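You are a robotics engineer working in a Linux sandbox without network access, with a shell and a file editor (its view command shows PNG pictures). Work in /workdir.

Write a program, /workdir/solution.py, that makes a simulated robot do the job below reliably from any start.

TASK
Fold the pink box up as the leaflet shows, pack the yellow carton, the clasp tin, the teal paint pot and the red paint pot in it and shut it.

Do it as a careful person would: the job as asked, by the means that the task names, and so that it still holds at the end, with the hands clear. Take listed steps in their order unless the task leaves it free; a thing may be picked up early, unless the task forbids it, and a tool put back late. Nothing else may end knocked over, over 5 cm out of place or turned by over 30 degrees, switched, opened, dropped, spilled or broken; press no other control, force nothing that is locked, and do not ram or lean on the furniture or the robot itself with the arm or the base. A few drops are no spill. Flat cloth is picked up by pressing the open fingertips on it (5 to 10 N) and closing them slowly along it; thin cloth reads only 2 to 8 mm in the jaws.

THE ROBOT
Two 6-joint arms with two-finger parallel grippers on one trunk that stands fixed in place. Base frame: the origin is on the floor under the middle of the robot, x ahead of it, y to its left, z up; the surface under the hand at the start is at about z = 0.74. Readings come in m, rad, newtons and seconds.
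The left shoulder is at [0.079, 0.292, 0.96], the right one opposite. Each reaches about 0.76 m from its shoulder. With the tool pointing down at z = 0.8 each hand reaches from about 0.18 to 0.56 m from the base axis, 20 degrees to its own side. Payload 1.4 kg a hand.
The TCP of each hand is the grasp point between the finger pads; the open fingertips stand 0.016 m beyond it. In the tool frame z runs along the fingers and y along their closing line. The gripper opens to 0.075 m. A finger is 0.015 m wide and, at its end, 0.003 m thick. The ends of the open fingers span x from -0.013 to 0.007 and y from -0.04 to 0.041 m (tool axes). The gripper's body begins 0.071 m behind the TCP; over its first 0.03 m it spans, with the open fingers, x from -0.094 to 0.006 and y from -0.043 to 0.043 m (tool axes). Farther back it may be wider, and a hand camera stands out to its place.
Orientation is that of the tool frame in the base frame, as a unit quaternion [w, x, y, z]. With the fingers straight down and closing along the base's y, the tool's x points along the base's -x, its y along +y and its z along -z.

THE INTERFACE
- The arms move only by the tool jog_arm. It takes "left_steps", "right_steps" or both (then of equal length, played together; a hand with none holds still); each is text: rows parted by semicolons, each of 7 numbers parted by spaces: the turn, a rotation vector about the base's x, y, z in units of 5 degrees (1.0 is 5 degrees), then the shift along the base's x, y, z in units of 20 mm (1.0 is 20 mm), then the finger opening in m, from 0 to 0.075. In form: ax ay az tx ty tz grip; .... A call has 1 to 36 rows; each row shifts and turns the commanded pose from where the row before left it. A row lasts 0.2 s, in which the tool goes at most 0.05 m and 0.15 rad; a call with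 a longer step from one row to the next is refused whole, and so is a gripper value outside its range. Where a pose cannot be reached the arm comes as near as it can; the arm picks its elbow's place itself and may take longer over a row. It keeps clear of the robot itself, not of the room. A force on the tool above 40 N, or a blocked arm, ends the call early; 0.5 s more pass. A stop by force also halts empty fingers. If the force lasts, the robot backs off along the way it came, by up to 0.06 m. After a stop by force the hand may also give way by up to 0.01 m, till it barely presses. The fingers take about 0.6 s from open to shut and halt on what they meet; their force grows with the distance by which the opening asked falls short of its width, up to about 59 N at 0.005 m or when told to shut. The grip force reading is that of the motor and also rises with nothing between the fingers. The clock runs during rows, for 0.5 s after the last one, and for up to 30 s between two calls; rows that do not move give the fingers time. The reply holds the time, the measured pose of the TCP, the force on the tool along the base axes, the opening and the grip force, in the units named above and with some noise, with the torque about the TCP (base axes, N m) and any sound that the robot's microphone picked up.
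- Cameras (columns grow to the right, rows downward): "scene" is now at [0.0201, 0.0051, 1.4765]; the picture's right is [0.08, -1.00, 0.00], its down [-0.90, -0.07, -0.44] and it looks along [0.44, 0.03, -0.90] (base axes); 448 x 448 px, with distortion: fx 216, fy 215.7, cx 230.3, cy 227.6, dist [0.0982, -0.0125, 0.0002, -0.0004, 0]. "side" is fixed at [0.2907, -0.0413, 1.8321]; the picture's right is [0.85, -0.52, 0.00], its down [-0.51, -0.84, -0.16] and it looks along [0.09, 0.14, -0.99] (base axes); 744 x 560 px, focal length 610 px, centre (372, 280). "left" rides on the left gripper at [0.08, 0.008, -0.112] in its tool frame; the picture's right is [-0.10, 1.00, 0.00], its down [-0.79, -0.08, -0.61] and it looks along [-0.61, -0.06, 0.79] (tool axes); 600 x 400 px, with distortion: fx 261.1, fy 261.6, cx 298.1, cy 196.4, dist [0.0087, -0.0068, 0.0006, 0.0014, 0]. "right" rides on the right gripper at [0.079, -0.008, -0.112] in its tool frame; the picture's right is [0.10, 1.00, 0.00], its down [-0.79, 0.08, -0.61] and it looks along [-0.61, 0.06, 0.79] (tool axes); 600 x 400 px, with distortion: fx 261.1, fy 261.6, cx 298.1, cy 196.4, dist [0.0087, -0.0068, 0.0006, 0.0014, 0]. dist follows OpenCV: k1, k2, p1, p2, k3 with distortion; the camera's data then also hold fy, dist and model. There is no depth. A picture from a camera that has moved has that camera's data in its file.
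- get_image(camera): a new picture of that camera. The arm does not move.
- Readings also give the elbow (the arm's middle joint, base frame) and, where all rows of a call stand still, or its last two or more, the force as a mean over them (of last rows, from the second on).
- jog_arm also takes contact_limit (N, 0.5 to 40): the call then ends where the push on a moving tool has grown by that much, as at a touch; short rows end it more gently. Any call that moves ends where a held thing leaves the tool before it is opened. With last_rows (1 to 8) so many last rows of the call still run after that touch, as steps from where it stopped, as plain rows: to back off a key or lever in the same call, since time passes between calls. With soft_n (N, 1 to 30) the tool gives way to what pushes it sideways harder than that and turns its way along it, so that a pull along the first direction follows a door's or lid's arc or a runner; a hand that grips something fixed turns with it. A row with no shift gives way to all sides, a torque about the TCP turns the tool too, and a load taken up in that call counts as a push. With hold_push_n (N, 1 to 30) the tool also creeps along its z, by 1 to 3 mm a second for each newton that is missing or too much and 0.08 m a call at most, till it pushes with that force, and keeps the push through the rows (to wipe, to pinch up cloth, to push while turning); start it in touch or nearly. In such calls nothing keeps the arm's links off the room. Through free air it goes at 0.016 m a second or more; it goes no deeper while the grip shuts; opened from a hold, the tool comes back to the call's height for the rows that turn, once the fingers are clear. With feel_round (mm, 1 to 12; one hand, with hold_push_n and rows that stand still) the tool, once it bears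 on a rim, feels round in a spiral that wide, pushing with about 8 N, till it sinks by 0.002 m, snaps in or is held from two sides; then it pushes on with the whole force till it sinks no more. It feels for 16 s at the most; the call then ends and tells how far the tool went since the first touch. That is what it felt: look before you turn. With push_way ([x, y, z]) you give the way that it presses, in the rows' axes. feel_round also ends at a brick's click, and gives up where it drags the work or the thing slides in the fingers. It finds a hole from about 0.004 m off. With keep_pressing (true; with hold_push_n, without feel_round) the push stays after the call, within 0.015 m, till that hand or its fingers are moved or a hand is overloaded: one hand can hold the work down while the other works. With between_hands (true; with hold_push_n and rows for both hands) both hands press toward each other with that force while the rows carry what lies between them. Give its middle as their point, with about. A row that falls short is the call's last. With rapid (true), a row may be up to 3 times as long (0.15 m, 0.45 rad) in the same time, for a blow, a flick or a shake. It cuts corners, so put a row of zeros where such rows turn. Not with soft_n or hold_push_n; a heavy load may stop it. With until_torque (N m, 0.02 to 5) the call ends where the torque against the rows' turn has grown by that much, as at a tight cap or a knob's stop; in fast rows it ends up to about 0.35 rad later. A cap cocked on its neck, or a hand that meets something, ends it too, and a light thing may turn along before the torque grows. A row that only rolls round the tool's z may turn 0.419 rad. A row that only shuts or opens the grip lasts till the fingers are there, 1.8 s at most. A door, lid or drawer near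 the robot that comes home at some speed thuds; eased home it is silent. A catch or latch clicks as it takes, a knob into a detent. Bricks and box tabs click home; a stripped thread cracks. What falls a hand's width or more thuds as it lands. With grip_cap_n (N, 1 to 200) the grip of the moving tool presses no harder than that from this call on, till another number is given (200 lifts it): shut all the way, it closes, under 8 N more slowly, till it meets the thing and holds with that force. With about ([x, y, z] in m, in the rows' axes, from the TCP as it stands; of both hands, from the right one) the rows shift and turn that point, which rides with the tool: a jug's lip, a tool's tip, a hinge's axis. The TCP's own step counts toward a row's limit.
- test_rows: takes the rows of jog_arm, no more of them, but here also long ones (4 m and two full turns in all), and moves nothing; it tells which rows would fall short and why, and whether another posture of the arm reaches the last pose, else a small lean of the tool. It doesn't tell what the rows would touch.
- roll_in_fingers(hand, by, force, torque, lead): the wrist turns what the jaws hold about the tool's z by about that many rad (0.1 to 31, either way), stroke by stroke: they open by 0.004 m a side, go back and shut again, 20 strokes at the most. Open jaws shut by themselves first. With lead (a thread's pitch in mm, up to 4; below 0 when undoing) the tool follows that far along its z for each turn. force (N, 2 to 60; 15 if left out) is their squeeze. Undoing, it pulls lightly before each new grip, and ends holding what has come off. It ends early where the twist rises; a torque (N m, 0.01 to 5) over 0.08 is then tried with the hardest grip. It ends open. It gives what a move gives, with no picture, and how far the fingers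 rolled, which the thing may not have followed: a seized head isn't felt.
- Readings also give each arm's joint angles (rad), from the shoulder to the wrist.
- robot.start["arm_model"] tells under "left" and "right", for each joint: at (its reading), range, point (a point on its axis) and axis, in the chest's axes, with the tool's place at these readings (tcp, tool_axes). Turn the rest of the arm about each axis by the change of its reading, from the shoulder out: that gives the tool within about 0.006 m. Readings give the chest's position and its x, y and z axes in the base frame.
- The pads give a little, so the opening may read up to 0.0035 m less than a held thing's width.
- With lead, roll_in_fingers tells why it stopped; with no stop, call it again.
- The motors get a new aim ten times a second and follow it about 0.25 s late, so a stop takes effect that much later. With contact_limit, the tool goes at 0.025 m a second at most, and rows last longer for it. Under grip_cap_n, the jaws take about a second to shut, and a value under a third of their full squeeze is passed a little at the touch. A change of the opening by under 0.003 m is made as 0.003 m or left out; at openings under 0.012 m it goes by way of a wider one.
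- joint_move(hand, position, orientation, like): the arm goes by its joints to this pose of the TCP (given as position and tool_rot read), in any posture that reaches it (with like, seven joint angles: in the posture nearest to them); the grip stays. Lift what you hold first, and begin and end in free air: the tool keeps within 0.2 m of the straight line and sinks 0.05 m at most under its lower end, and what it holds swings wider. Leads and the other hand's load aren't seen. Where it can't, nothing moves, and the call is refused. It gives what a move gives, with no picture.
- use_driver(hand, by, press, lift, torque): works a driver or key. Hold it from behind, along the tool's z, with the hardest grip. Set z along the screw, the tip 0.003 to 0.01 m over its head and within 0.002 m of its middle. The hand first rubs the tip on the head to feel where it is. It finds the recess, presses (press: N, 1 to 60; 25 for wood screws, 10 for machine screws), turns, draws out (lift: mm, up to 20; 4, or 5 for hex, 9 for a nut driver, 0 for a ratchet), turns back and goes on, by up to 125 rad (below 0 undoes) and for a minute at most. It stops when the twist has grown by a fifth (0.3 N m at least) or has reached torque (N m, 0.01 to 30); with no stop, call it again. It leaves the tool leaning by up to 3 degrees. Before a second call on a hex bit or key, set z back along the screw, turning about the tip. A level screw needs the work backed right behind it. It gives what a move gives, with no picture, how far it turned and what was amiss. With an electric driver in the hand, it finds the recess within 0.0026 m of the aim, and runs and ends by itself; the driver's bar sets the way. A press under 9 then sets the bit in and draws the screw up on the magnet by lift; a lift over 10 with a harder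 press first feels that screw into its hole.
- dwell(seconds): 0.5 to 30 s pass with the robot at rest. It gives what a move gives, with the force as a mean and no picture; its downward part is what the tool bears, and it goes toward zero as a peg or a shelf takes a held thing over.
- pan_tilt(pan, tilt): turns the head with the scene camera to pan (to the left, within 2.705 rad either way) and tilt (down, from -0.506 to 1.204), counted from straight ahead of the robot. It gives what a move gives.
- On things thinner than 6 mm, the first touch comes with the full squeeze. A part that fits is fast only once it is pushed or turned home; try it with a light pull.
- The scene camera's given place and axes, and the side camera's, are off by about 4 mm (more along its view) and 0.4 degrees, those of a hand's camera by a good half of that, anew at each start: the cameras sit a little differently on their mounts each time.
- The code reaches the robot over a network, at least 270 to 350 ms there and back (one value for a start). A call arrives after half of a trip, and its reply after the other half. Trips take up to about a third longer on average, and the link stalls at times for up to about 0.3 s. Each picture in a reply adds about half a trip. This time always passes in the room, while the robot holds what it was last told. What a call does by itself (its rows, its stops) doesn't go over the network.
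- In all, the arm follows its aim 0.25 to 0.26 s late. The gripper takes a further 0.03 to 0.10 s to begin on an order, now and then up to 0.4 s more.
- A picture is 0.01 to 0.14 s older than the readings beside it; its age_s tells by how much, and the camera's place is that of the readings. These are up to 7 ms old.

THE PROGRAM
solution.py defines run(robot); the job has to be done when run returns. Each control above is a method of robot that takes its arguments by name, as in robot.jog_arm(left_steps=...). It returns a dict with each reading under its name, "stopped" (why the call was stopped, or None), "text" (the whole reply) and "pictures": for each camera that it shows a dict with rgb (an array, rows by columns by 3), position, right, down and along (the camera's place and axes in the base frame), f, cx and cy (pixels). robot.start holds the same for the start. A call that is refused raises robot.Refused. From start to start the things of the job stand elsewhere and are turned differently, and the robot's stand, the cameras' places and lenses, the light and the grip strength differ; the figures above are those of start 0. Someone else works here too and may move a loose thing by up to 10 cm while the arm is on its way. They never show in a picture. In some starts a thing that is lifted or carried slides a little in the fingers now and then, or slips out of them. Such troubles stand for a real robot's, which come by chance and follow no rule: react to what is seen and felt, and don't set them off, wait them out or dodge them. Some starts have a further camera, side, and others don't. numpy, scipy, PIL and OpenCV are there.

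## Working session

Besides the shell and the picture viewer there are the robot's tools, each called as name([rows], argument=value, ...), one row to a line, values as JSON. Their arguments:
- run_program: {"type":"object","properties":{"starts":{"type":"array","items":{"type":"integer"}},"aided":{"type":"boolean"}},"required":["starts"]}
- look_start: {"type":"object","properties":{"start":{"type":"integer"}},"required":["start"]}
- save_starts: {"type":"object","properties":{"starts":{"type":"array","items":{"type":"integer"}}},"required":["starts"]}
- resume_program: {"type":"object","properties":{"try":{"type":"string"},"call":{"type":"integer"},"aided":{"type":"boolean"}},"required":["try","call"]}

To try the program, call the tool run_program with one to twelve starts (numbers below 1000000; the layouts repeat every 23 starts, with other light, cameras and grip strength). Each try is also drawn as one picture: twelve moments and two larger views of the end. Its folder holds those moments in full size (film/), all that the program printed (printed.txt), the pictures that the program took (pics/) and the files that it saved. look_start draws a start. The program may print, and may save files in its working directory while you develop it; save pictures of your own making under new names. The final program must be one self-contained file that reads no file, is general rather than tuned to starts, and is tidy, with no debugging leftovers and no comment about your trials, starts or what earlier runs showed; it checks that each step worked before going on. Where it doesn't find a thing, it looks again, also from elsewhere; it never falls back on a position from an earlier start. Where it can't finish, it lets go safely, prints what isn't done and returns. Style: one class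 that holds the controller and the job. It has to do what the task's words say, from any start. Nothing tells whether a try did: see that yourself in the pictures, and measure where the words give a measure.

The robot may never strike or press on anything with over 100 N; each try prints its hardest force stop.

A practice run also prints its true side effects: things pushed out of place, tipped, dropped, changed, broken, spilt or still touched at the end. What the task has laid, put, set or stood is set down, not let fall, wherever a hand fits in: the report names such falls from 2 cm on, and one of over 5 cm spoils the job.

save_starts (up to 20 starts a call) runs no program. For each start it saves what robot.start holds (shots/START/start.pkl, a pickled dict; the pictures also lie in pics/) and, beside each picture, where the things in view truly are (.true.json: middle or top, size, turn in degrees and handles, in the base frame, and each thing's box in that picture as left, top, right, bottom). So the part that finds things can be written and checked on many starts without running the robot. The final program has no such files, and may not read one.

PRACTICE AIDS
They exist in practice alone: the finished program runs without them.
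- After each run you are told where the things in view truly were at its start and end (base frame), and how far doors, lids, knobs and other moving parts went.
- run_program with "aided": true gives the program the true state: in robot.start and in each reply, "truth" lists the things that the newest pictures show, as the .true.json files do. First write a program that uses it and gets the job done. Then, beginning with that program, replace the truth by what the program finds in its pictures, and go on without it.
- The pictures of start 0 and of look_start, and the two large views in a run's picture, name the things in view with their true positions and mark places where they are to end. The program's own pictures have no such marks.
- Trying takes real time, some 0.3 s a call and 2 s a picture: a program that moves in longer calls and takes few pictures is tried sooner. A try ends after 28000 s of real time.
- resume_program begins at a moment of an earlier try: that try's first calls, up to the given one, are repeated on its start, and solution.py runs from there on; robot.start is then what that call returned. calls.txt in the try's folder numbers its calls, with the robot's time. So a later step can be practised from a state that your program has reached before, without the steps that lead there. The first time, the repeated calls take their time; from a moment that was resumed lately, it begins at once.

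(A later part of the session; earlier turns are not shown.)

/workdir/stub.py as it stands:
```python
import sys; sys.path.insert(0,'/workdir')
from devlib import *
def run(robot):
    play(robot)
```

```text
truly, at the start (base frame, m): pink box middle [0.364, 0.107, 0.741], turned -62.0 degrees; yellow carton middle [0.516, -0.107, 0.753], turned 5.0 degrees; pink box inside top [0.366, 0.108, 0.743], turned -62.0 degrees; clasp tin middle [0.355, -0.149, 0.751], turned 8.0 degrees; teal paint pot middle [0.207, 0.249, 0.756], turned 67.0 degrees; red paint pot middle [0.314, 0.336, 0.756], turned -92.0 degrees; pink box inner wall middle [0.236, 0.04, 0.741], turned to 0.0 degrees (shut 90.0, open 0.0); pink box wall top middle [0.258, 0.052, 0.741], turned to -0.0 degrees (shut 90.0, open 0.0); pink box front wall middle [0.281, 0.064, 0.741], turned to -0.0 degrees (shut 90.0, open 0.0); pink box right front ear middle [0.33, -0.034, 0.741], turned to -0.0 degrees (shut 90.0, open 0.0); pink box left back ear middle [0.397, 0.247, 0.741], turned to 0.0 degrees (shut 90.0, open 0.0); pink box left side middle [0.314, 0.204, 0.741], turned to 0.0 degrees (shut 90.0, open 0.0); pink box right side middle [0.415, 0.011, 0.741], turned to 0.0 degrees (shut 90.0, open 0.0); pink box left front ear middle [0.228, 0.159, 0.741], turned to -0.0 degrees (shut 90.0, open 0.0); pink box left lid wing middle [0.483, 0.282, 0.741], turned to 0.0 degrees (shut 90.0, open 0.0); pink box back wall middle [0.448, 0.151, 0.741], turned to -0.0 degrees (shut 90.0, open 0.0)
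truly, at the end (base frame, m): pink box middle [0.39, 0.104, 0.741], turned -179.0 degrees; yellow carton middle [0.363, 0.084, 0.756], turned 1.0 degrees; pink box inside top [0.39, 0.102, 0.743], turned -179.0 degrees; clasp tin middle [0.439, 0.087, 0.754], turned 10.0 degrees; teal paint pot middle [0.423, 0.133, 0.759], turned -37.0 degrees; red paint pot middle [0.359, 0.132, 0.759], turned 135.0 degrees; pink box wall top middle [0.389, 0.173, 0.787], turned to 81.5 degrees (shut 90.0, open 0.0); pink box front wall middle [0.389, 0.176, 0.764], turned to 89.4 degrees (shut 90.0, open 0.0); pink box inner wall middle [0.389, 0.169, 0.765], turned to 97.5 degrees (shut 90.0, open 0.0); pink box right side middle [0.303, 0.103, 0.764], turned to 89.7 degrees (shut 90.0, open 0.0); pink box right lid wing middle [0.311, 0.098, 0.767], turned to 99.5 degrees (shut 90.0, open 0.0); pink box lid flap middle [0.389, 0.164, 0.763], turned to 84.8 degrees (shut 90.0, open 0.0); pink box lid middle [0.39, 0.097, 0.784], turned to 94.8 degrees (shut 90.0, open 0.0); green clay dish middle [0.24, 0.476, 0.751], turned -90.0 degrees; pink box left front ear middle [0.447, 0.173, 0.764], turned to 89.6 degrees (shut 90.0, open 0.0); stepped side panel middle [0.45, 0.482, 0.854], turned -90.0 degrees
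truly, parts that move: pink box inner wall turns from 90 (shut) to 0 (open) degrees: 0 at the start, 0 to 109.6 on the way, 97.5 at the end; pink box wall top turns from 90 (shut) to 0 (open) degrees: -0 at the start, -0 to 98.5 on the way, 81.5 at the end; pink box front wall turns from 90 (shut) to 0 (open) degrees: -0 at the start, -0 to 90.7 on the way, 89.4 at the end; pink box right front ear turns from 90 (shut) to 0 (open) degrees: -0 at the start, -69.3 to 155.5 on the way, 89.6 at the end; pink box left back ear turns from 90 (shut) to 0 (open) degrees: 0 at the start, -19.3 to 162.6 on the way, 89.4 at the end; pink box left side turns from 90 (shut) to 0 (open) degrees: 0 at the start, 0 to 143.2 on the way, 90.3 at the end; pink box right side turns from 90 (shut) to 0 (open) degrees: 0 at the start, -0.2 to 158 on the way, 89.7 at the end; pink box left front ear turns from 90 (shut) to 0 (open) degrees: -0 at the start, -19.3 to 152.9 on the way, 89.6 at the end
The box is folded, packed and shut.

start 172: the program ran to its end; ended at 916 s after 483 calls; force stops 0; side effects: none; picture: runs/098_start172/film.png
truly, at the start (base frame, m): pink box middle [0.401, -0.045, 0.741], turned -85.0 degrees; yellow carton middle [0.39, -0.256, 0.753], turned 164.0 degrees; pink box inside top [0.402, -0.045, 0.743], turned -85.0 degrees; clasp tin middle [0.626, -0.236, 0.751], turned -83.0 degrees; teal paint pot middle [0.258, 0.203, 0.756], turned -8.0 degrees; red paint pot middle [0.453, 0.166, 0.756], turned 67.0 degrees; pink box left front ear middle [0.295, 0.056, 0.741], turned to -0.0 degrees (shut 90.0, open 0.0); pink box right front ear middle [0.313, -0.162, 0.741], turned to -0.0 degrees (shut 90.0, open 0.0); pink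 box left side middle [0.392, 0.064, 0.741], turned to 0.0 degrees (shut 90.0, open 0.0); pink box right side middle [0.41, -0.154, 0.741], turned to 0.0 degrees (shut 90.0, open 0.0); pink box front wall middle [0.307, -0.053, 0.741], turned to -0.0 degrees (shut 90.0, open 0.0); pink box wall top middle [0.281, -0.055, 0.741], turned to -0.0 degrees (shut 90.0, open 0.0); pink box inner wall middle [0.255, -0.057, 0.741], turned to 0.0 degrees (shut 90.0, open 0.0); pink box left back ear middle [0.485, 0.071, 0.741], turned to 0.0 degrees (shut 90.0, open 0.0); pink box right back ear middle [0.503, -0.146, 0.741], turned to 0.0 degrees (shut 90.0, open 0.0); pink box back wall middle [0.494, -0.037, 0.741], turned to -0.0 degrees (shut 90.0, open 0.0)
truly, at the end (base frame, m): pink box middle [0.4, 0.034, 0.741], turned 179.0 degrees; yellow carton middle [0.373, 0.017, 0.756], turned 179.0 degrees; pink box inside top [0.4, 0.032, 0.743], turned 179.0 degrees; clasp tin middle [0.445, 0.014, 0.754], turned -83.0 degrees; teal paint pot middle [0.433, 0.064, 0.759], turned -23.0 degrees; red paint pot middle [0.37, 0.065, 0.759], turned -8.0 degrees; green clay dish middle [0.29, 0.376, 0.751], turned -90.0 degrees; pink box wall top middle [0.4, 0.102, 0.787], turned to 81.6 degrees (shut 90.0, open 0.0); pink clay dish middle [0.29, 0.464, 0.751], turned -90.0 degrees; stepped side panel middle [0.5, 0.382, 0.854], turned -90.0 degrees; card holder middle [0.375, 0.42, 0.747], turned -90.0 degrees; pink box front wall middle [0.4, 0.105, 0.764], turned to 89.4 degrees (shut 90.0, open 0.0); pink box inner wall middle [0.4, 0.098, 0.765], turned to 97.4 degrees (shut 90.0, open 0.0); pink box lid flap middle [0.4, 0.094, 0.766], turned to 85.8 degrees (shut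 90.0, open 0.0); pink box right side middle [0.313, 0.035, 0.764], turned to 89.4 degrees (shut 90.0, open 0.0); pink box right lid wing middle [0.321, 0.03, 0.768], turned to 100.5 degrees (shut 90.0, open 0.0)
truly, parts that move: pink box left front ear turns from 90 (shut) to 0 (open) degrees: -0 at the start, -22.3 to 153.2 on the way, 89.6 at the end; pink box right front ear turns from 90 (shut) to 0 (open) degrees: -0 at the start, -43.1 to 148.5 on the way, 89.6 at the end; pink box left side turns from 90 (shut) to 0 (open) degrees: 0 at the start, 0 to 144.2 on the way, 89.8 at the end; pink box right side turns from 90 (shut) to 0 (open) degrees: 0 at the start, -0.1 to 150.5 on the way, 89.4 at the end; pink box front wall turns from 90 (shut) to 0 (open) degrees: -0 at the start, -0 to 90.8 on the way, 89.4 at the end; pink box wall top turns from 90 (shut) to 0 (open) degrees: -0 at the start, -0 to 98.4 on the way, 81.6 at the end; pink box inner wall turns from 90 (shut) to 0 (open) degrees: 0 at the start, 0 to 107.7 on the way, 97.4 at the end; pink box left back ear turns from 90 (shut) to 0 (open) degrees: 0 at the start, -22.3 to 163.7 on the way, 89.4 at the end
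The box is folded, packed and shut.

start 173: the program ran to its end; ended at 987 s after 517 calls; force stops 0; side effects: none; picture: runs/098_start173/film.png
truly, at the start (base frame, m): pink box middle [0.491, -0.089, 0.741], turned -29.0 degrees; yellow carton middle [0.289, -0.225, 0.753], turned 3.0 degrees; pink box inside top [0.492, -0.088, 0.743], turned -29.0 degrees; clasp tin middle [0.264, -0.104, 0.751], turned -89.0 degrees; teal paint pot middle [0.383, 0.338, 0.756], turned -53.0 degrees; red paint pot middle [0.405, 0.197, 0.756], turned -18.0 degrees; pink box left front ear middle [0.349, -0.12, 0.741], turned to -0.0 degrees (shut 90.0, open 0.0); pink box left side middle [0.396, -0.035, 0.741], turned to 0.0 degrees (shut 90.0, open 0.0); pink box front wall middle [0.445, -0.171, 0.741], turned to -0.0 degrees (shut 90.0, open 0.0); pink box wall top middle [0.432, -0.194, 0.741], turned to -0.0 degrees (shut 90.0, open 0.0); pink box inner wall middle [0.419, -0.216, 0.741], turned to 0.0 degrees (shut 90.0, open 0.0); pink box left back ear middle [0.442, 0.046, 0.741], turned to 0.0 degrees (shut 90.0, open 0.0); pink box left lid wing middle [0.496, 0.121, 0.741], turned to 0.0 degrees (shut 90.0, open 0.0); pink box back wall middle [0.537, -0.007, 0.741], turned to -0.0 degrees (shut 90.0, open 0.0); pink box right front ear middle [0.538, -0.227, 0.741], turned to -0.0 degrees (shut 90.0, open 0.0); pink box right side middle [0.586, -0.143, 0.741], turned to 0.0 degrees (shut 90.0, open 0.0)
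truly, at the end (base frame, m): pink box middle [0.401, 0.063, 0.741], turned -180.0 degrees; yellow carton middle [0.373, 0.042, 0.756], turned 0.0 degrees; pink box inside top [0.401, 0.061, 0.743], turned -180.0 degrees; clasp tin middle [0.445, 0.043, 0.754], turned -134.0 degrees; teal paint pot middle [0.434, 0.095, 0.759], turned -143.0 degrees; red paint pot middle [0.369, 0.093, 0.759], turned -93.0 degrees; green clay dish middle [0.24, 0.426, 0.751], turned -90.0 degrees; pink box right front ear middle [0.342, 0.131, 0.764], turned to 89.6 degrees (shut 90.0, open 0.0); stepped side panel middle [0.45, 0.432, 0.854], turned -90.0 degrees; pink box wall top middle [0.4, 0.132, 0.787], turned to 81.0 degrees (shut 90.0, open 0.0); price tag middle [0.325, 0.47, 0.765], turned -90.0 degrees; pink box front wall middle [0.4, 0.135, 0.764], turned to 89.4 degrees (shut 90.0, open 0.0); pink box inner wall middle [0.4, 0.128, 0.765], turned to 97.9 degrees (shut 90.0, open 0.0); pink box lid flap middle [0.4, 0.123, 0.764], turned to 85.5 degrees (shut 90.0, open 0.0); card holder middle [0.325, 0.47, 0.747], turned -90.0 degrees; pink box right side middle [0.314, 0.063, 0.764], turned to 89.5 degrees (shut 90.0, open 0.0)
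truly, parts that move: pink box left front ear turns from 90 (shut) to 0 (open) degrees: -0 at the start, -14.4 to 149.1 on the way, 89.6 at the end; pink box left side turns from 90 (shut) to 0 (open) degrees: 0 at the start, 0 to 142.5 on the way, 89.7 at the end; pink box front wall turns from 90 (shut) to 0 (open) degrees: -0 at the start, -0 to 90.7 on the way, 89.4 at the end; pink box wall top turns from 90 (shut) to 0 (open) degrees: -0 at the start, -0.1 to 98.2 on the way, 81 at the end; pink box inner wall turns from 90 (shut) to 0 (open) degrees: 0 at the start, 0 to 108.3 on the way, 97.9 at the end; pink box left back ear turns from 90 (shut) to 0 (open) degrees: 0 at the start, -14.4 to 165.3 on the way, 89.4 at the end; pink box left lid wing turns from 90 (shut) to 0 (open) degrees: 0 at the start, -0.2 to 172 on the way, 99.4 at the end; pink box back wall turns from 90 (shut) to 0 (open) degrees: -0 at the start, -0.2 to 90.6 on the way, 87.8 at the end
The box is folded, packed and shut.

start 174: the program ran to its end; ended at 1096 s after 567 calls; force stops 0; side effects: none; picture: runs/098_start174/film.png
truly, at the start (base frame, m): pink box middle [0.47, 0.037, 0.741], turned -124.0 degrees; yellow carton middle [0.498, -0.249, 0.753], turned -66.0 degrees; pink box inside top [0.471, 0.036, 0.743], turned -124.0 degrees; clasp tin middle [0.342, -0.253, 0.751], turned -171.0 degrees; teal paint pot middle [0.502, 0.291, 0.756], turned 9.0 degrees; red paint pot middle [0.559, 0.239, 0.756], turned 113.0 degrees; pink clay dish middle [0.34, 0.514, 0.751], turned -90.0 degrees; green cat key ring middle [0.33, 0.637, 0.773], turned -90.0 degrees; price tag middle [0.425, 0.47, 0.765], turned -90.0 degrees; blue bear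 key ring middle [0.39, 0.637, 0.773], turned -90.0 degrees; green clay dish middle [0.34, 0.426, 0.751], turned -90.0 degrees; pink box right side middle [0.409, -0.053, 0.741], turned to 0.0 degrees (shut 90.0, open 0.0); pink box right front ear middle [0.328, 0.001, 0.741], turned to -0.0 degrees (shut 90.0, open 0.0); card holder middle [0.425, 0.47, 0.747], turned -90.0 degrees; stepped side panel middle [0.55, 0.508, 0.854], turned -90.0 degrees; pink box right back ear middle [0.486, -0.106, 0.741], turned to 0.0 degrees (shut 90.0, open 0.0)
truly, at the end (base frame, m): pink box middle [0.323, 0.013, 0.741], turned -89.0 degrees; yellow carton middle [0.552, -0.294, 0.753], turned 0.0 degrees; pink box inside top [0.325, 0.013, 0.743], turned -89.0 degrees; clasp tin middle [0.326, -0.281, 0.751], turned -142.0 degrees; teal paint pot middle [0.502, 0.291, 0.756], turned 9.0 degrees; red paint pot middle [0.549, 0.351, 0.756], turned 117.0 degrees; pink box left side middle [0.321, 0.104, 0.764], turned to 78.2 degrees (shut 90.0, open 0.0); pink box left front ear middle [0.248, 0.076, 0.769], turned to 78.6 degrees (shut 90.0, open 0.0); pink box right front ear middle [0.229, -0.095, 0.754], turned to -13.6 degrees (shut 90.0, open 0.0); green clay dish middle [0.34, 0.426, 0.751], turned -90.0 degrees; pink box right side middle [0.325, -0.088, 0.758], turned to 48.5 degrees (shut 90.0, open 0.0); pink box left back ear middle [0.392, 0.081, 0.769], turned to 86.1 degrees (shut 90.0, open 0.0); pink box right back ear middle [0.392, -0.068, 0.775], turned to 91.5 degrees (shut 90.0, open 0.0); price tag middle [0.425, 0.47, 0.765], turned -90.0 degrees; pink clay dish middle [0.34, 0.514, 0.751], turned -90.0 degrees; card holder middle [0.425, 0.47, 0.747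], turned -90.0 degrees
truly, parts that move: pink box right side turns from 90 (shut) to 0 (open) degrees: 0 at the start, 0 to 152.5 on the way, 48.5 at the end; pink box right front ear turns from 90 (shut) to 0 (open) degrees: -0 at the start, -50.2 to 0.1 on the way, -13.6 at the end; pink box right back ear turns from 90 (shut) to 0 (open) degrees: 0 at the start, -50.2 to 172 on the way, 91.5 at the end; pink box inner wall turns from 90 (shut) to 0 (open) degrees: 0 at the start, 0 to 0 on the way, -0 at the end; pink box wall top turns from 90 (shut) to 0 (open) degrees: -0 at the start, -0 to -0 on the way, -0 at the end; pink box left front ear turns from 90 (shut) to 0 (open) degrees: -0 at the start, -23.7 to 150.9 on the way, 78.6 at the end; pink box front wall turns from 90 (shut) to 0 (open) degrees: -0 at the start, -0 to 2.4 on the way, -0 at the end; pink box back wall turns from 90 (shut) to 0 (open) degrees: -0 at the start, -0.2 to 14.7 on the way, 0 at the end
Trouble: the ears would not stay folded
Trouble: the ears would not stay folded
Trouble: the ears would not stay folded
Not done: turning the ears in, making the front wall, folding the wings, folding the flap, packing the things, shutting the lid

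start 175: the program ran to its end; ended at 891 s after 467 calls; force stops 0; side effects: none; picture: runs/098_start175/film.png
truly, at the start (base frame, m): pink box middle [0.336, -0.003, 0.741], turned -89.0 degrees; yellow carton middle [0.476, -0.227, 0.753], turned 140.0 degrees; pink box inside top [0.338, -0.003, 0.743], turned -89.0 degrees; clasp tin middle [0.259, -0.213, 0.751], turned -5.0 degrees; teal paint pot middle [0.408, 0.18, 0.756], turned -179.0 degrees; red paint pot middle [0.369, 0.237, 0.756], turned -120.0 degrees; pink box left side middle [0.335, 0.106, 0.741], turned to 0.0 degrees (shut 90.0, open 0.0); pink box left front ear middle [0.238, 0.105, 0.741], turned to -0.0 degrees (shut 90.0, open 0.0); pink box left back ear middle [0.428, 0.108, 0.741], turned to 0.0 degrees (shut 90.0, open 0.0); pink box right side middle [0.338, -0.112, 0.741], turned to 0.0 degrees (shut 90.0, open 0.0); pink box right front ear middle [0.241, -0.113, 0.741], turned to -0.0 degrees (shut 90.0, open 0.0); pink box front wall middle [0.242, -0.004, 0.741], turned to -0.0 degrees (shut 90.0, open 0.0); pink box wall top middle [0.216, -0.005, 0.741], turned to -0.0 degrees (shut 90.0, open 0.0); pink box back wall middle [0.431, -0.001, 0.741], turned to -0.0 degrees (shut 90.0, open 0.0); pink box inner wall middle [0.191, -0.005, 0.741], turned to 0.0 degrees (shut 90.0, open 0.0); pink box right back ear middle [0.432, -0.11, 0.741], turned to 0.0 degrees (shut 90.0, open 0.0)
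truly, at the end (base frame, m): pink box middle [0.399, 0.031, 0.741], turned -180.0 degrees; yellow carton middle [0.373, 0.012, 0.756], turned -180.0 degrees; pink box inside top [0.399, 0.029, 0.743], turned -180.0 degrees; clasp tin middle [0.443, 0.011, 0.754], turned -81.0 degrees; teal paint pot middle [0.432, 0.062, 0.759], turned 107.0 degrees; red paint pot middle [0.368, 0.062, 0.759], turned 166.0 degrees; green clay dish middle [0.24, 0.376, 0.751], turned -90.0 degrees; stepped side panel middle [0.45, 0.382, 0.854], turned -90.0 degrees; price tag middle [0.325, 0.42, 0.765], turned -90.0 degrees; card holder middle [0.325, 0.42, 0.747], turned -90.0 degrees; pink box right front ear middle [0.341, 0.099, 0.764], turned to 89.6 degrees (shut 90.0, open 0.0); pink box wall top middle [0.399, 0.099, 0.787], turned to 82.1 degrees (shut 90.0, open 0.0); pink clay dish middle [0.24, 0.464, 0.751], turned -90.0 degrees; stepped side panel middle [0.45, 0.458, 0.854], turned -90.0 degrees; pink box front wall middle [0.399, 0.102, 0.764], turned to 89.4 degrees (shut 90.0, open 0.0); pink box inner wall middle [0.399, 0.095, 0.765], turned to 97.0 degrees (shut 90.0, open 0.0)
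truly, parts that move: pink box left side turns from 90 (shut) to 0 (open) degrees: 0 at the start, 0 to 146.3 on the way, 89.8 at the end; pink box left front ear turns from 90 (shut) to 0 (open) degrees: -0 at the start, -27.4 to 152.1 on the way, 89.6 at the end; pink box left back ear turns from 90 (shut) to 0 (open) degrees: 0 at the start, -27.4 to 164.5 on the way, 89.5 at the end; pink box right side turns from 90 (shut) to 0 (open) degrees: 0 at the start, 0 to 147.6 on the way, 89.5 at the end; pink box right front ear turns from 90 (shut) to 0 (open) degrees: -0 at the start, -30.7 to 150.4 on the way, 89.6 at the end; pink box front wall turns from 90 (shut) to 0 (open) degrees: -0 at the start, -0 to 90.8 on the way, 89.4 at the end; pink box wall top turns from 90 (shut) to 0 (open) degrees: -0 at the start, -0 to 98.3 on the way, 82.1 at the end; pink box back wall turns from 90 (shut) to 0 (open) degrees: -0 at the start, -0 to 90.5 on the way, 89 at the end
The box is folded, packed and shut.

start 176: the program ran to its end; ended at 898 s after 455 calls; force stops 0; side effects: none; picture: runs/098_start176/film.png
truly, at the start (base frame, m): pink box middle [0.356, 0.11, 0.741], turned -94.0 degrees; yellow carton middle [0.363, -0.108, 0.753], turned -73.0 degrees; pink box inside top [0.358, 0.11, 0.743], turned -94.0 degrees; clasp tin middle [0.483, -0.098, 0.751], turned 139.0 degrees; teal paint pot middle [0.345, 0.351, 0.756], turned -112.0 degrees; red paint pot middle [0.409, 0.407, 0.756], turned -28.0 degrees; folded t-shirt middle [0.4, -0.463, 0.771], turned -89.0 degrees; folded t-shirt middle [0.391, -0.46, 0.75], turned -91.0 degrees; pink box left side middle [0.363, 0.219, 0.741], turned to 0.0 degrees (shut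 90.0, open 0.0); pink box left front ear middle [0.266, 0.225, 0.741], turned to -0.0 degrees (shut 90.0, open 0.0); pink box left back ear middle [0.456, 0.213, 0.741], turned to 0.0 degrees (shut 90.0, open 0.0); stepped side panel middle [0.5, 0.532, 0.854], turned -90.0 degrees; green clay dish middle [0.29, 0.526, 0.751], turned -90.0 degrees; pink box front wall middle [0.262, 0.116, 0.741], turned to -0.0 degrees (shut 90.0, open 0.0); pink box wall top middle [0.236, 0.118, 0.741], turned to -0.0 degrees (shut 90.0, open 0.0); pink box inner wall middle [0.211, 0.119, 0.741], turned to -0.0 degrees (shut 90.0, open 0.0)
truly, at the end (base frame, m): pink box middle [0.4, 0.103, 0.741], turned 180.0 degrees; yellow carton middle [0.376, 0.083, 0.756], turned 180.0 degrees; pink box inside top [0.4, 0.102, 0.743], turned 180.0 degrees; clasp tin middle [0.449, 0.085, 0.754], turned 109.0 degrees; teal paint pot middle [0.436, 0.132, 0.759], turned 142.0 degrees; red paint pot middle [0.372, 0.138, 0.759], turned -134.0 degrees; pink box right front ear middle [0.342, 0.172, 0.764], turned to 89.6 degrees (shut 90.0, open 0.0); pink box wall top middle [0.4, 0.172, 0.787], turned to 81.7 degrees (shut 90.0, open 0.0); pink box front wall middle [0.4, 0.175, 0.764], turned to 89.4 degrees (shut 90.0, open 0.0); pink box inner wall middle [0.4, 0.168, 0.765], turned to 97.3 degrees (shut 90.0, open 0.0); pink box right side middle [0.313, 0.103, 0.764], turned to 89.8 degrees (shut 90.0, open 0.0); pink box right lid wing middle [0.321, 0.099, 0.767], turned to 99.4 degrees (shut 90.0, open 0.0); pink box lid flap middle [0.4, 0.164, 0.763], turned to 84.8 degrees (shut 90.0, open 0.0); pink box lid middle [0.4, 0.096, 0.784], turned to 94.8 degrees (shut 90.0,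 open 0.0); folded t-shirt middle [0.4, -0.463, 0.771], turned -89.0 degrees; pink box left front ear middle [0.458, 0.172, 0.764], turned to 89.6 degrees (shut 90.0, open 0.0)
truly, parts that move: pink box left side turns from 90 (shut) to 0 (open) degrees: 0 at the start, 0 to 143.8 on the way, 89.7 at the end; pink box left front ear turns from 90 (shut) to 0 (open) degrees: -0 at the start, -21.1 to 153.6 on the way, 89.6 at the end; pink box left back ear turns from 90 (shut) to 0 (open) degrees: 0 at the start, -21.1 to 164.2 on the way, 89.4 at the end; pink box front wall turns from 90 (shut) to 0 (open) degrees: -0 at the start, -0 to 90.7 on the way, 89.4 at the end; pink box wall top turns from 90 (shut) to 0 (open) degrees: -0 at the start, -0 to 98.3 on the way, 81.7 at the end; pink box inner wall turns from 90 (shut) to 0 (open) degrees: -0 at the start, -0 to 109.1 on the way, 97.3 at the end; pink box back wall turns from 90 (shut) to 0 (open) degrees: -0 at the start, -0.7 to 90.6 on the way, 87.4 at the end; pink box right side turns from 90 (shut) to 0 (open) degrees: 0 at the start, -0.1 to 154.1 on the way, 89.8 at the end
The box is folded, packed and shut.
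```

View /workdir/runs/098_start169/film.png

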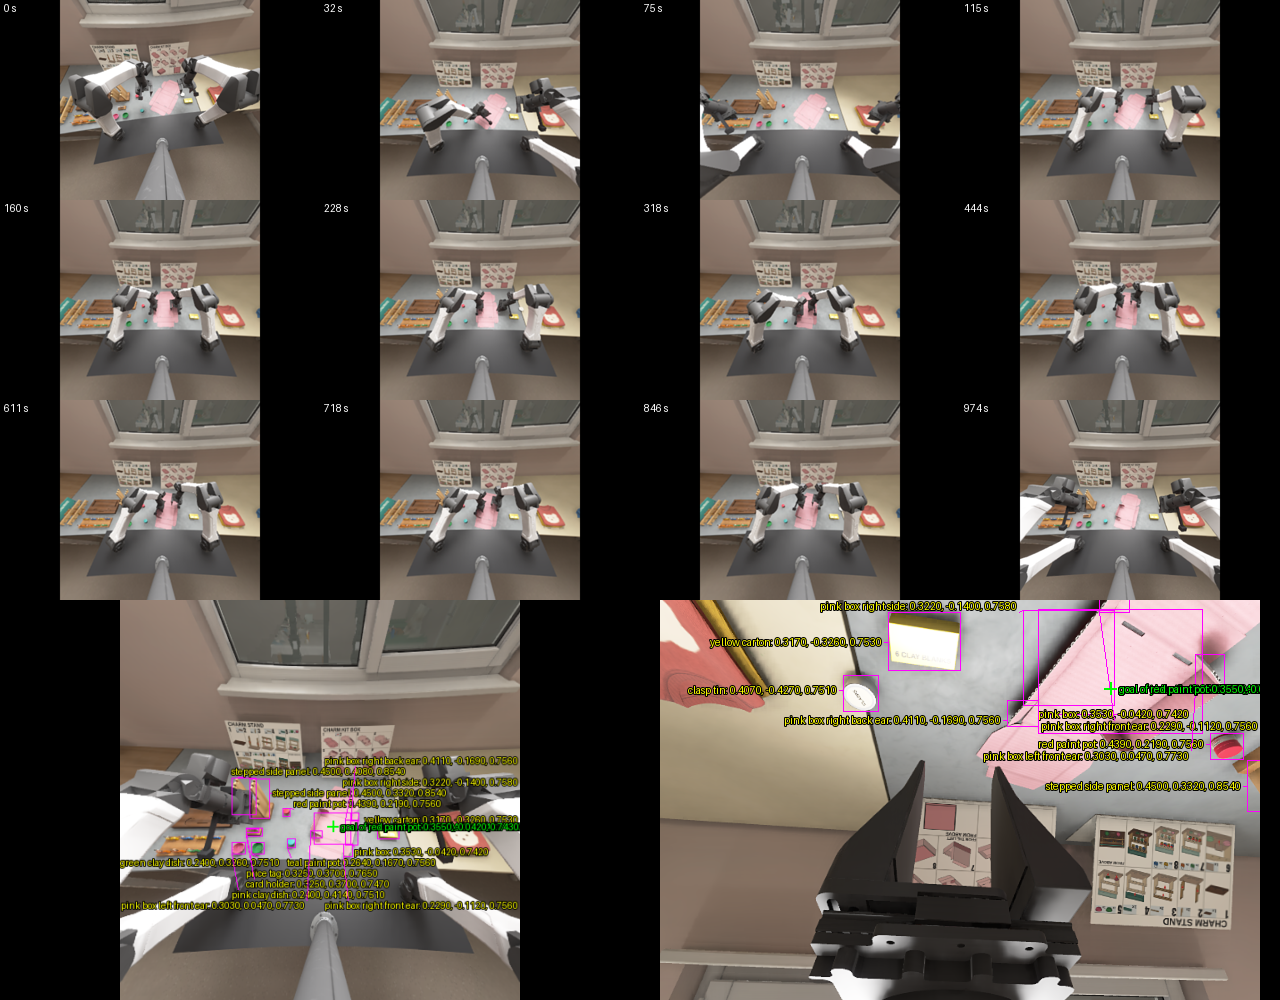

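View /workdir/runs/098_start174/film.png

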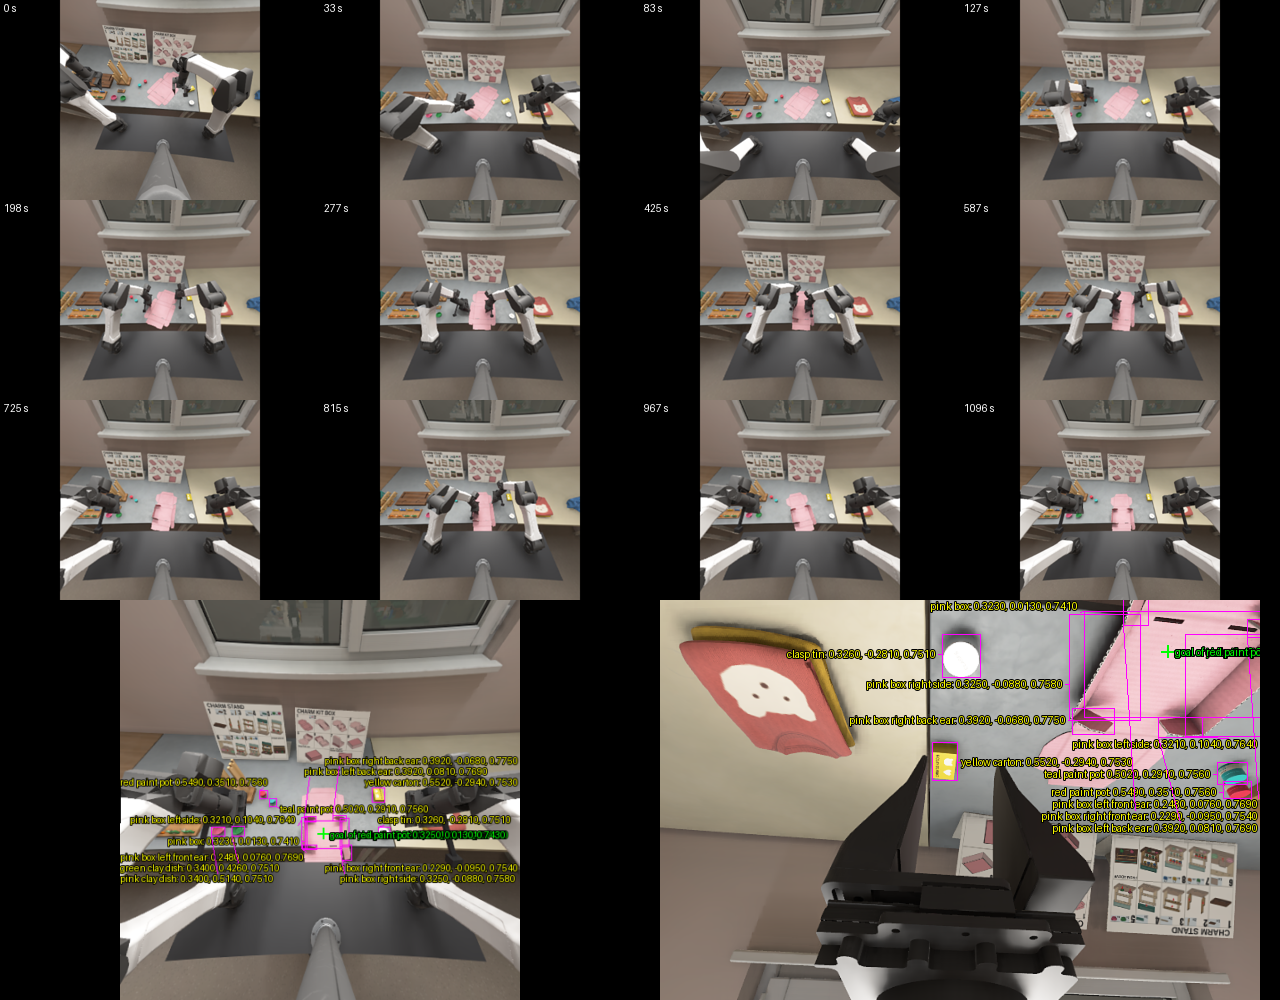

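View /workdir/runs/098_start167/film.png

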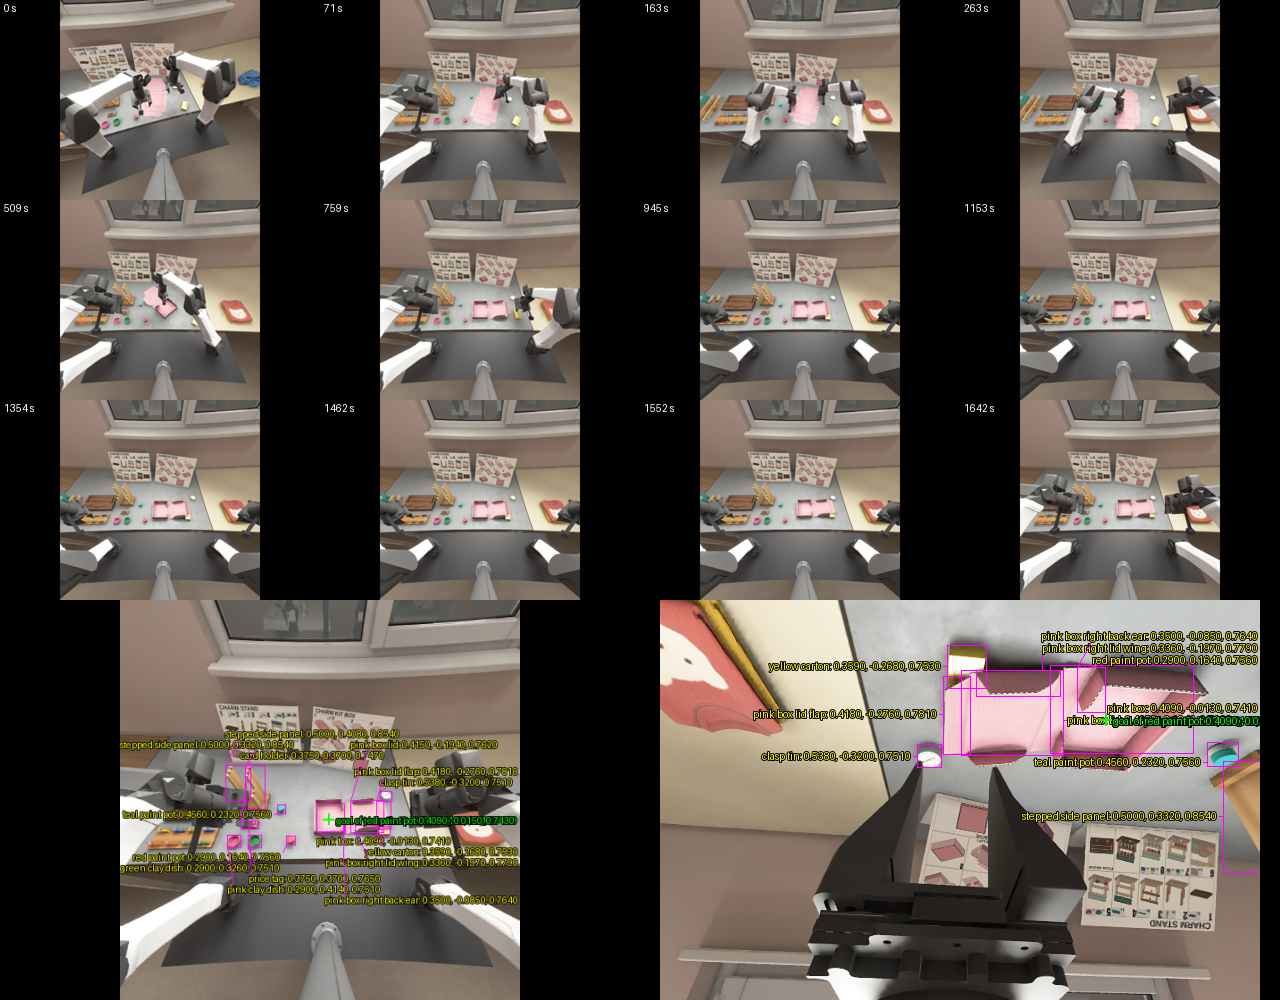

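```bash
cd /workdir; ls runs/098_start169 runs/098_start169/pics | head -80; head -5 runs/098_start169/calls.txt | cut -c1-300; sed -n 1,94p devlib.py
```

```text
runs/098_start169:
calls.txt
film
film.png
pics
printed.txt
solution.py

runs/098_start169/pics:
000_left.json
000_left.png
000_right.json
000_right.png
000_scene.json
000_scene.png
000_side.json
000_side.png
005_scene.json
005_scene.png
009_left.json
009_left.png
011_left.json
011_left.png
014_left.json
014_left.png
016_left.json
016_left.png
019_left.json
019_left.png
021_left.json
021_left.png
024_left.json
024_left.png
026_left.json
026_left.png
030_right.json
030_right.png
033_right.json
033_right.png
035_right.json
035_right.png
038_right.json
038_right.png
040_right.json
040_right.png
043_right.json
043_right.png
045_right.json
045_right.png
048_right.json
048_right.png
053_scene.json
053_scene.png
058_right.json
058_right.png
061_right.json
061_right.png
083_right.json
083_right.png
095_right.json
095_right.png
122_right.json
122_right.png
154_right.json
154_right.png
214_right.json
214_right.png
246_right.json
246_right.png
274_right.json
274_right.png
303_right.json
303_right.png
343_right.json
343_right.png
374_right.json
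374_right.png
405_right.json
405_right.png
439_right.json
1 2.3 s jog_arm
2 4.8 s jog_arm
3 6.2 s pan_tilt
4 6.5 s get_image
5 9.1 s jog_arm
"""development wrapper: builds box.py from src/, counts calls, prints truth, saves/restores state"""
import glob,pickle,os,sys,numpy as np,cv2,time,importlib.util
from PIL import Image
np.set_printoptions(precision=1,suppress=True,linewidth=220)
SRC=''.join(open(f).read() for f in sorted(glob.glob('/workdir/src/*.py')))
import types,linecache
box=types.ModuleType('box'); sys.modules['box']=box
linecache.cache['box.py']=(len(SRC),None,SRC.splitlines(True),'box.py')
exec(compile(SRC,'box.py','exec'),box.__dict__)
from box import *
AB={'left side':'LS','right side':'RS','left front ear':'LFE','right front ear':'RFE','left back ear':'LBE','right back ear':'RBE','front wall':'FW','wall top':'WT','inner wall':'IW','back wall':'BW','lid':'LID','left wing':'LW','right wing':'RW','flap':'FL'}
_LOG=[None]
def log(*a):
    if _LOG[0] is None: _LOG[0]=open('log.txt','w')
    print(*a,file=_LOG[0],flush=True)
class Proxy:
    watch=False
    def __init__(s,robot): s.r=robot; s.start=robot.start; s.n=0; s.T={}; s.Refused=robot.Refused; s.note(robot.start); s.t=robot.start['t']; s.said=None
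    def note(s,r):
        t=r.get('truth') or []
        s.fresh=t['things'] if isinstance(t,dict) else t
        for x in s.fresh:
            o=s.T.get(x['name'])
            if o and s.watch and x['name'] in list(THINGS)+['pink box'] and np.linalg.norm(np.subtract(o['centre'],x['centre']))>0.02: log('   !! #%d %s moved %s -> %s'%(s.n,x['name'],o['centre'],x['centre']))
        for x in s.fresh: s.T[x['name'].replace('pink box ','').replace('lid wing','wing').replace('lid flap','flap')]=x
    def __getattr__(s,k):
        def f(**kw):
            r=getattr(s.r,k)(**kw); s.n+=1; s.note(r); s.t=r.get('t',s.t); s.last=r
            ex=[l for l in r['text'].split('\n') if l and not l.startswith(('t:','left_','right_','chest','head','left joints','right joints','stops so far'))]
            if ex and k!='get_image': log('   >> #%d'%s.n,' | '.join(ex)[:260])
            return r
        return f
class Dev(BoxPacker):
    def __init__(s,robot):
        p=Proxy(robot); s.log=[]; s.said={}; s.clicks=0
        if robot.start['t']>0.5:
            q=np.r_[robot.start['left_joint angles'],robot.start['right_joint angles']]
            fs=glob.glob('/workdir/states/%d_*.pkl'%round(robot.start['t']))+glob.glob('/workdir/states/%d_*.pkl'%(round(robot.start['t'])-1))
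            d,f=min((np.abs(pickle.load(open(f,'rb'))['q']-q).max()-1e-12*os.path.getmtime(f),f) for f in fs)
            st=pickle.load(open(f,'rb')); s.__dict__.update(st['d']); p.n=st['n']; p.T={**st['T'],**p.T}; p.start=dict(robot.start,pictures=st['pics'])
            s.__dict__.setdefault('hindered',[]); s.__dict__.setdefault('last',dict(s.things)); s.__dict__.setdefault('misses',{k:[] for k in THINGS}); s.packed={k:THINGS[k].slot for k in s.packed}; s.robot=p; s.reading=robot.start; s.rims=s.borders(); log('resumed',st['name'],'#',p.n,'dq %.4f'%d)
        else: super().__init__(p)
    def mark(s,name):
        s.said={}
        s.reading=s.robot.dwell(seconds=0.5)
        d={k:v for k,v in s.__dict__.items() if k not in('robot','reading','log','said')}
        pics={k:dict(v,rgb=np.broadcast_to(np.uint8(0),v['rgb'].shape)) for k,v in s.robot.start['pictures'].items()}
        pickle.dump(dict(d=d,n=s.robot.n,name=name,T=s.robot.T,pics=pics,q=np.r_[s.reading['left_joint angles'],s.reading['right_joint angles']]),open('/workdir/states/%d_%d.pkl'%(round(s.reading['t']),time.time_ns()),'wb'))
        log('== MARK',name,'call',s.robot.n,'t%.0f'%s.robot.t,s.tr())
    def tr(s):
        now={x['name'] for x in s.robot.fresh}; T=s.robot.T
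        o=' '.join('%s=%.0f'%(a,T[k]['now']) for k,a in AB.items() if k in T and T[k]['name'] in now and abs(T[k]['now']-s.said.get(k,0))>1.5)
        s.said.update({k:T[k]['now'] for k in AB if k in T and abs(T[k]['now']-s.said.get(k,0))>1.5})
        b=T.get('pink box')
        return o+(' | %.0f %.0f %.0f y%.0f t%s'%(*np.array(b['centre'])*1e3-ORIGIN,b['yaw'],b['tilt']) if b and 'pink box' in now else '')
    fine=()
    def move(s,paths,*a,**k):
        f=sys._getframe(1)
        while f.f_code.co_name in('go','insist'): f=f.f_back
        if f.f_code.co_name in s.fine and max(map(len,paths.values()))>1 and len(paths)==1:
            (h,aims),=paths.items()
            return all(s.move({h:[a]},**k) for i,a in enumerate(aims) if i==0 or a is not aims[i-1])
        sl={h:min(s.slack(h,x) for x in aims) for h,aims in paths.items()}
        ok=super().move(paths,*a,**k)
        names=[]; f=sys._getframe(1)
        while f and f.f_code.co_filename=='box.py': names.append('%s'%f.f_code.co_name); f=f.f_back
        names=[n for n in names if n not in('go','insist')]
        s.show(*paths,tag='<'.join(names[:3])+('' if ok else ' STOP')+''.join(' SLACK%s=%.2f'%(h[0],v) for h,v in sl.items() if v<0.12))
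        return ok
    def note(s,*w):
        if w[0]=='head' and w[3]>0.6: return
        log('   note',*[np.round(x,2) if isinstance(x,float) else ' '.join('%.2f'%v for v in x.values()) if isinstance(x,dict) else x for x in w],*(['T',tplace(s,w[1])] if len(w)>1 and isinstance(w[1],str) and w[1] in s.robot.T and 'yaw' in s.robot.T[w[1]] else []))
    def measure(s,picture,names):
        ok=super().measure(picture,names); T=s.robot.T
        log('   LOOK #%d'%s.robot.n,'share %.2f'%ok,s.place,*(['err',s.place-tplace(s,'pink box')] if 'pink box' in T else []),' '.join('%s %.0f/%s'%(AB[k],s.folds[k],'%.0f'%T[k]['now'] if k in T else '?') for k in names))
        return ok
    def withdraw(s):
        import traceback
        if sys.exc_info()[0]: log('   TROUBLE #%d'%s.robot.n,repr(sys.exc_info()[1]),[x.name for x in traceback.extract_tb(sys.exc_info()[2])])
        super().withdraw()
    def loc(s,p): return about(EZ,-s.place[2])@(p-flat(s.place))
    def show(s,*hands,tag='',finger=None):
        o=[]
        for h in hands:
            o.append('%s tip %s err %s F %s w%.0f'%(h[0],s.loc(s.tip(h,finger)),about(EZ,-s.place[2])@(s.true_pose(h)[0]-s.aim[h].tcp),np.round(about(EZ,-s.place[2])@s.reading[h+'_contact_force']).astype(int),s.opening(h)))
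        log('#%d t%.0f %s'%(s.robot.n,s.robot.t,tag),*o,s.tr())
    def draw(s,picture,place,folds):
        im=picture['rgb'].copy(); _,_,px,_,lone=s.edges(picture,s.frames(place,folds))
        for u,l in zip(px,lone): cv2.circle(im,tuple(int(round(v)) for v in u),1,(0,200,0) if l else (0,0,255),-1)
        return im
    def shoot(s,camera):
        p=super().shoot(camera); s.last_pic=None
        pickle.dump(dict(pic={k:v for k,v in p.items() if k!='smooth'},place=s.place,folds=s.folds,T=s.robot.T,fresh=[x['name'] for x in s.robot.fresh],cam=camera,aim=s.aim),open('shot_%03d.pkl'%s.robot.n,'wb'))
        return p
```

```bash
cd /workdir; cp stub.py solution.py; grep -n "def play" -A22 devlib.py; cat show.sh
```

```text
130:def play(robot,first=None,last=None,fine=()):
131-    import traceback
132-    d=Dev(robot); d.robot.watch=False; out=[]; d.fine=fine
133-    steps=list(d.steps().values()); names=[f.__name__ for f in steps]
134-    k=names.index(first) if first else (names.index(d.done)+1 if hasattr(d,'done') else 0)
135-    try:
136-        for f in steps[k:names.index(last)+1 if last else None]:
137-            n0=d.robot.n
138-            if not d.attempt(f): raise Stuck('gave up')
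139-            d.done=f.__name__; d.mark(f.__name__); out.append('%s#%d'%(f.__name__,d.robot.n))
140-        if not last: d.withdraw()
141-    except Exception as e:
142-        log(traceback.format_exc()); out.append('FAIL#%d %s: %r'%(d.robot.n,f.__name__,e))
143-    print(*out,'t%.0f'%d.robot.t)
144-    return d
145-
146-def state_of(run,mark):
147-    import re
148-    m=re.search(r'== MARK %s call (\d+) t(\d+)'%mark,open('/workdir/runs/%s/log.txt'%run).read())
149-    if not m: return None,0
150-    n,t=int(m[1]),int(m[2]); end=os.path.getmtime('/workdir/runs/%s/log.txt'%run)
151-    sts=[(abs(os.path.getmtime(f)-end),pickle.load(open(f,'rb'))) for k in (t-1,t,t+1) for f in glob.glob('/workdir/states/%d_*.pkl'%k)]
152-    st=min((x for x in sts if x[1]['n']==n and x[1]['name']==mark),key=lambda x:x[0])[1]
show () 
{ 
    awk -v a=$2 -v b=$3 '{ if (match($0,/^#[0-9]+/)) n=substr($0,2,RLENGTH-1)+0; if (n>=a && n<=b) print }' runs/$1/log.txt | sed 's/<fold_front//; s/<attempt//; s/  */ /g' | cut -c1-190
}
```

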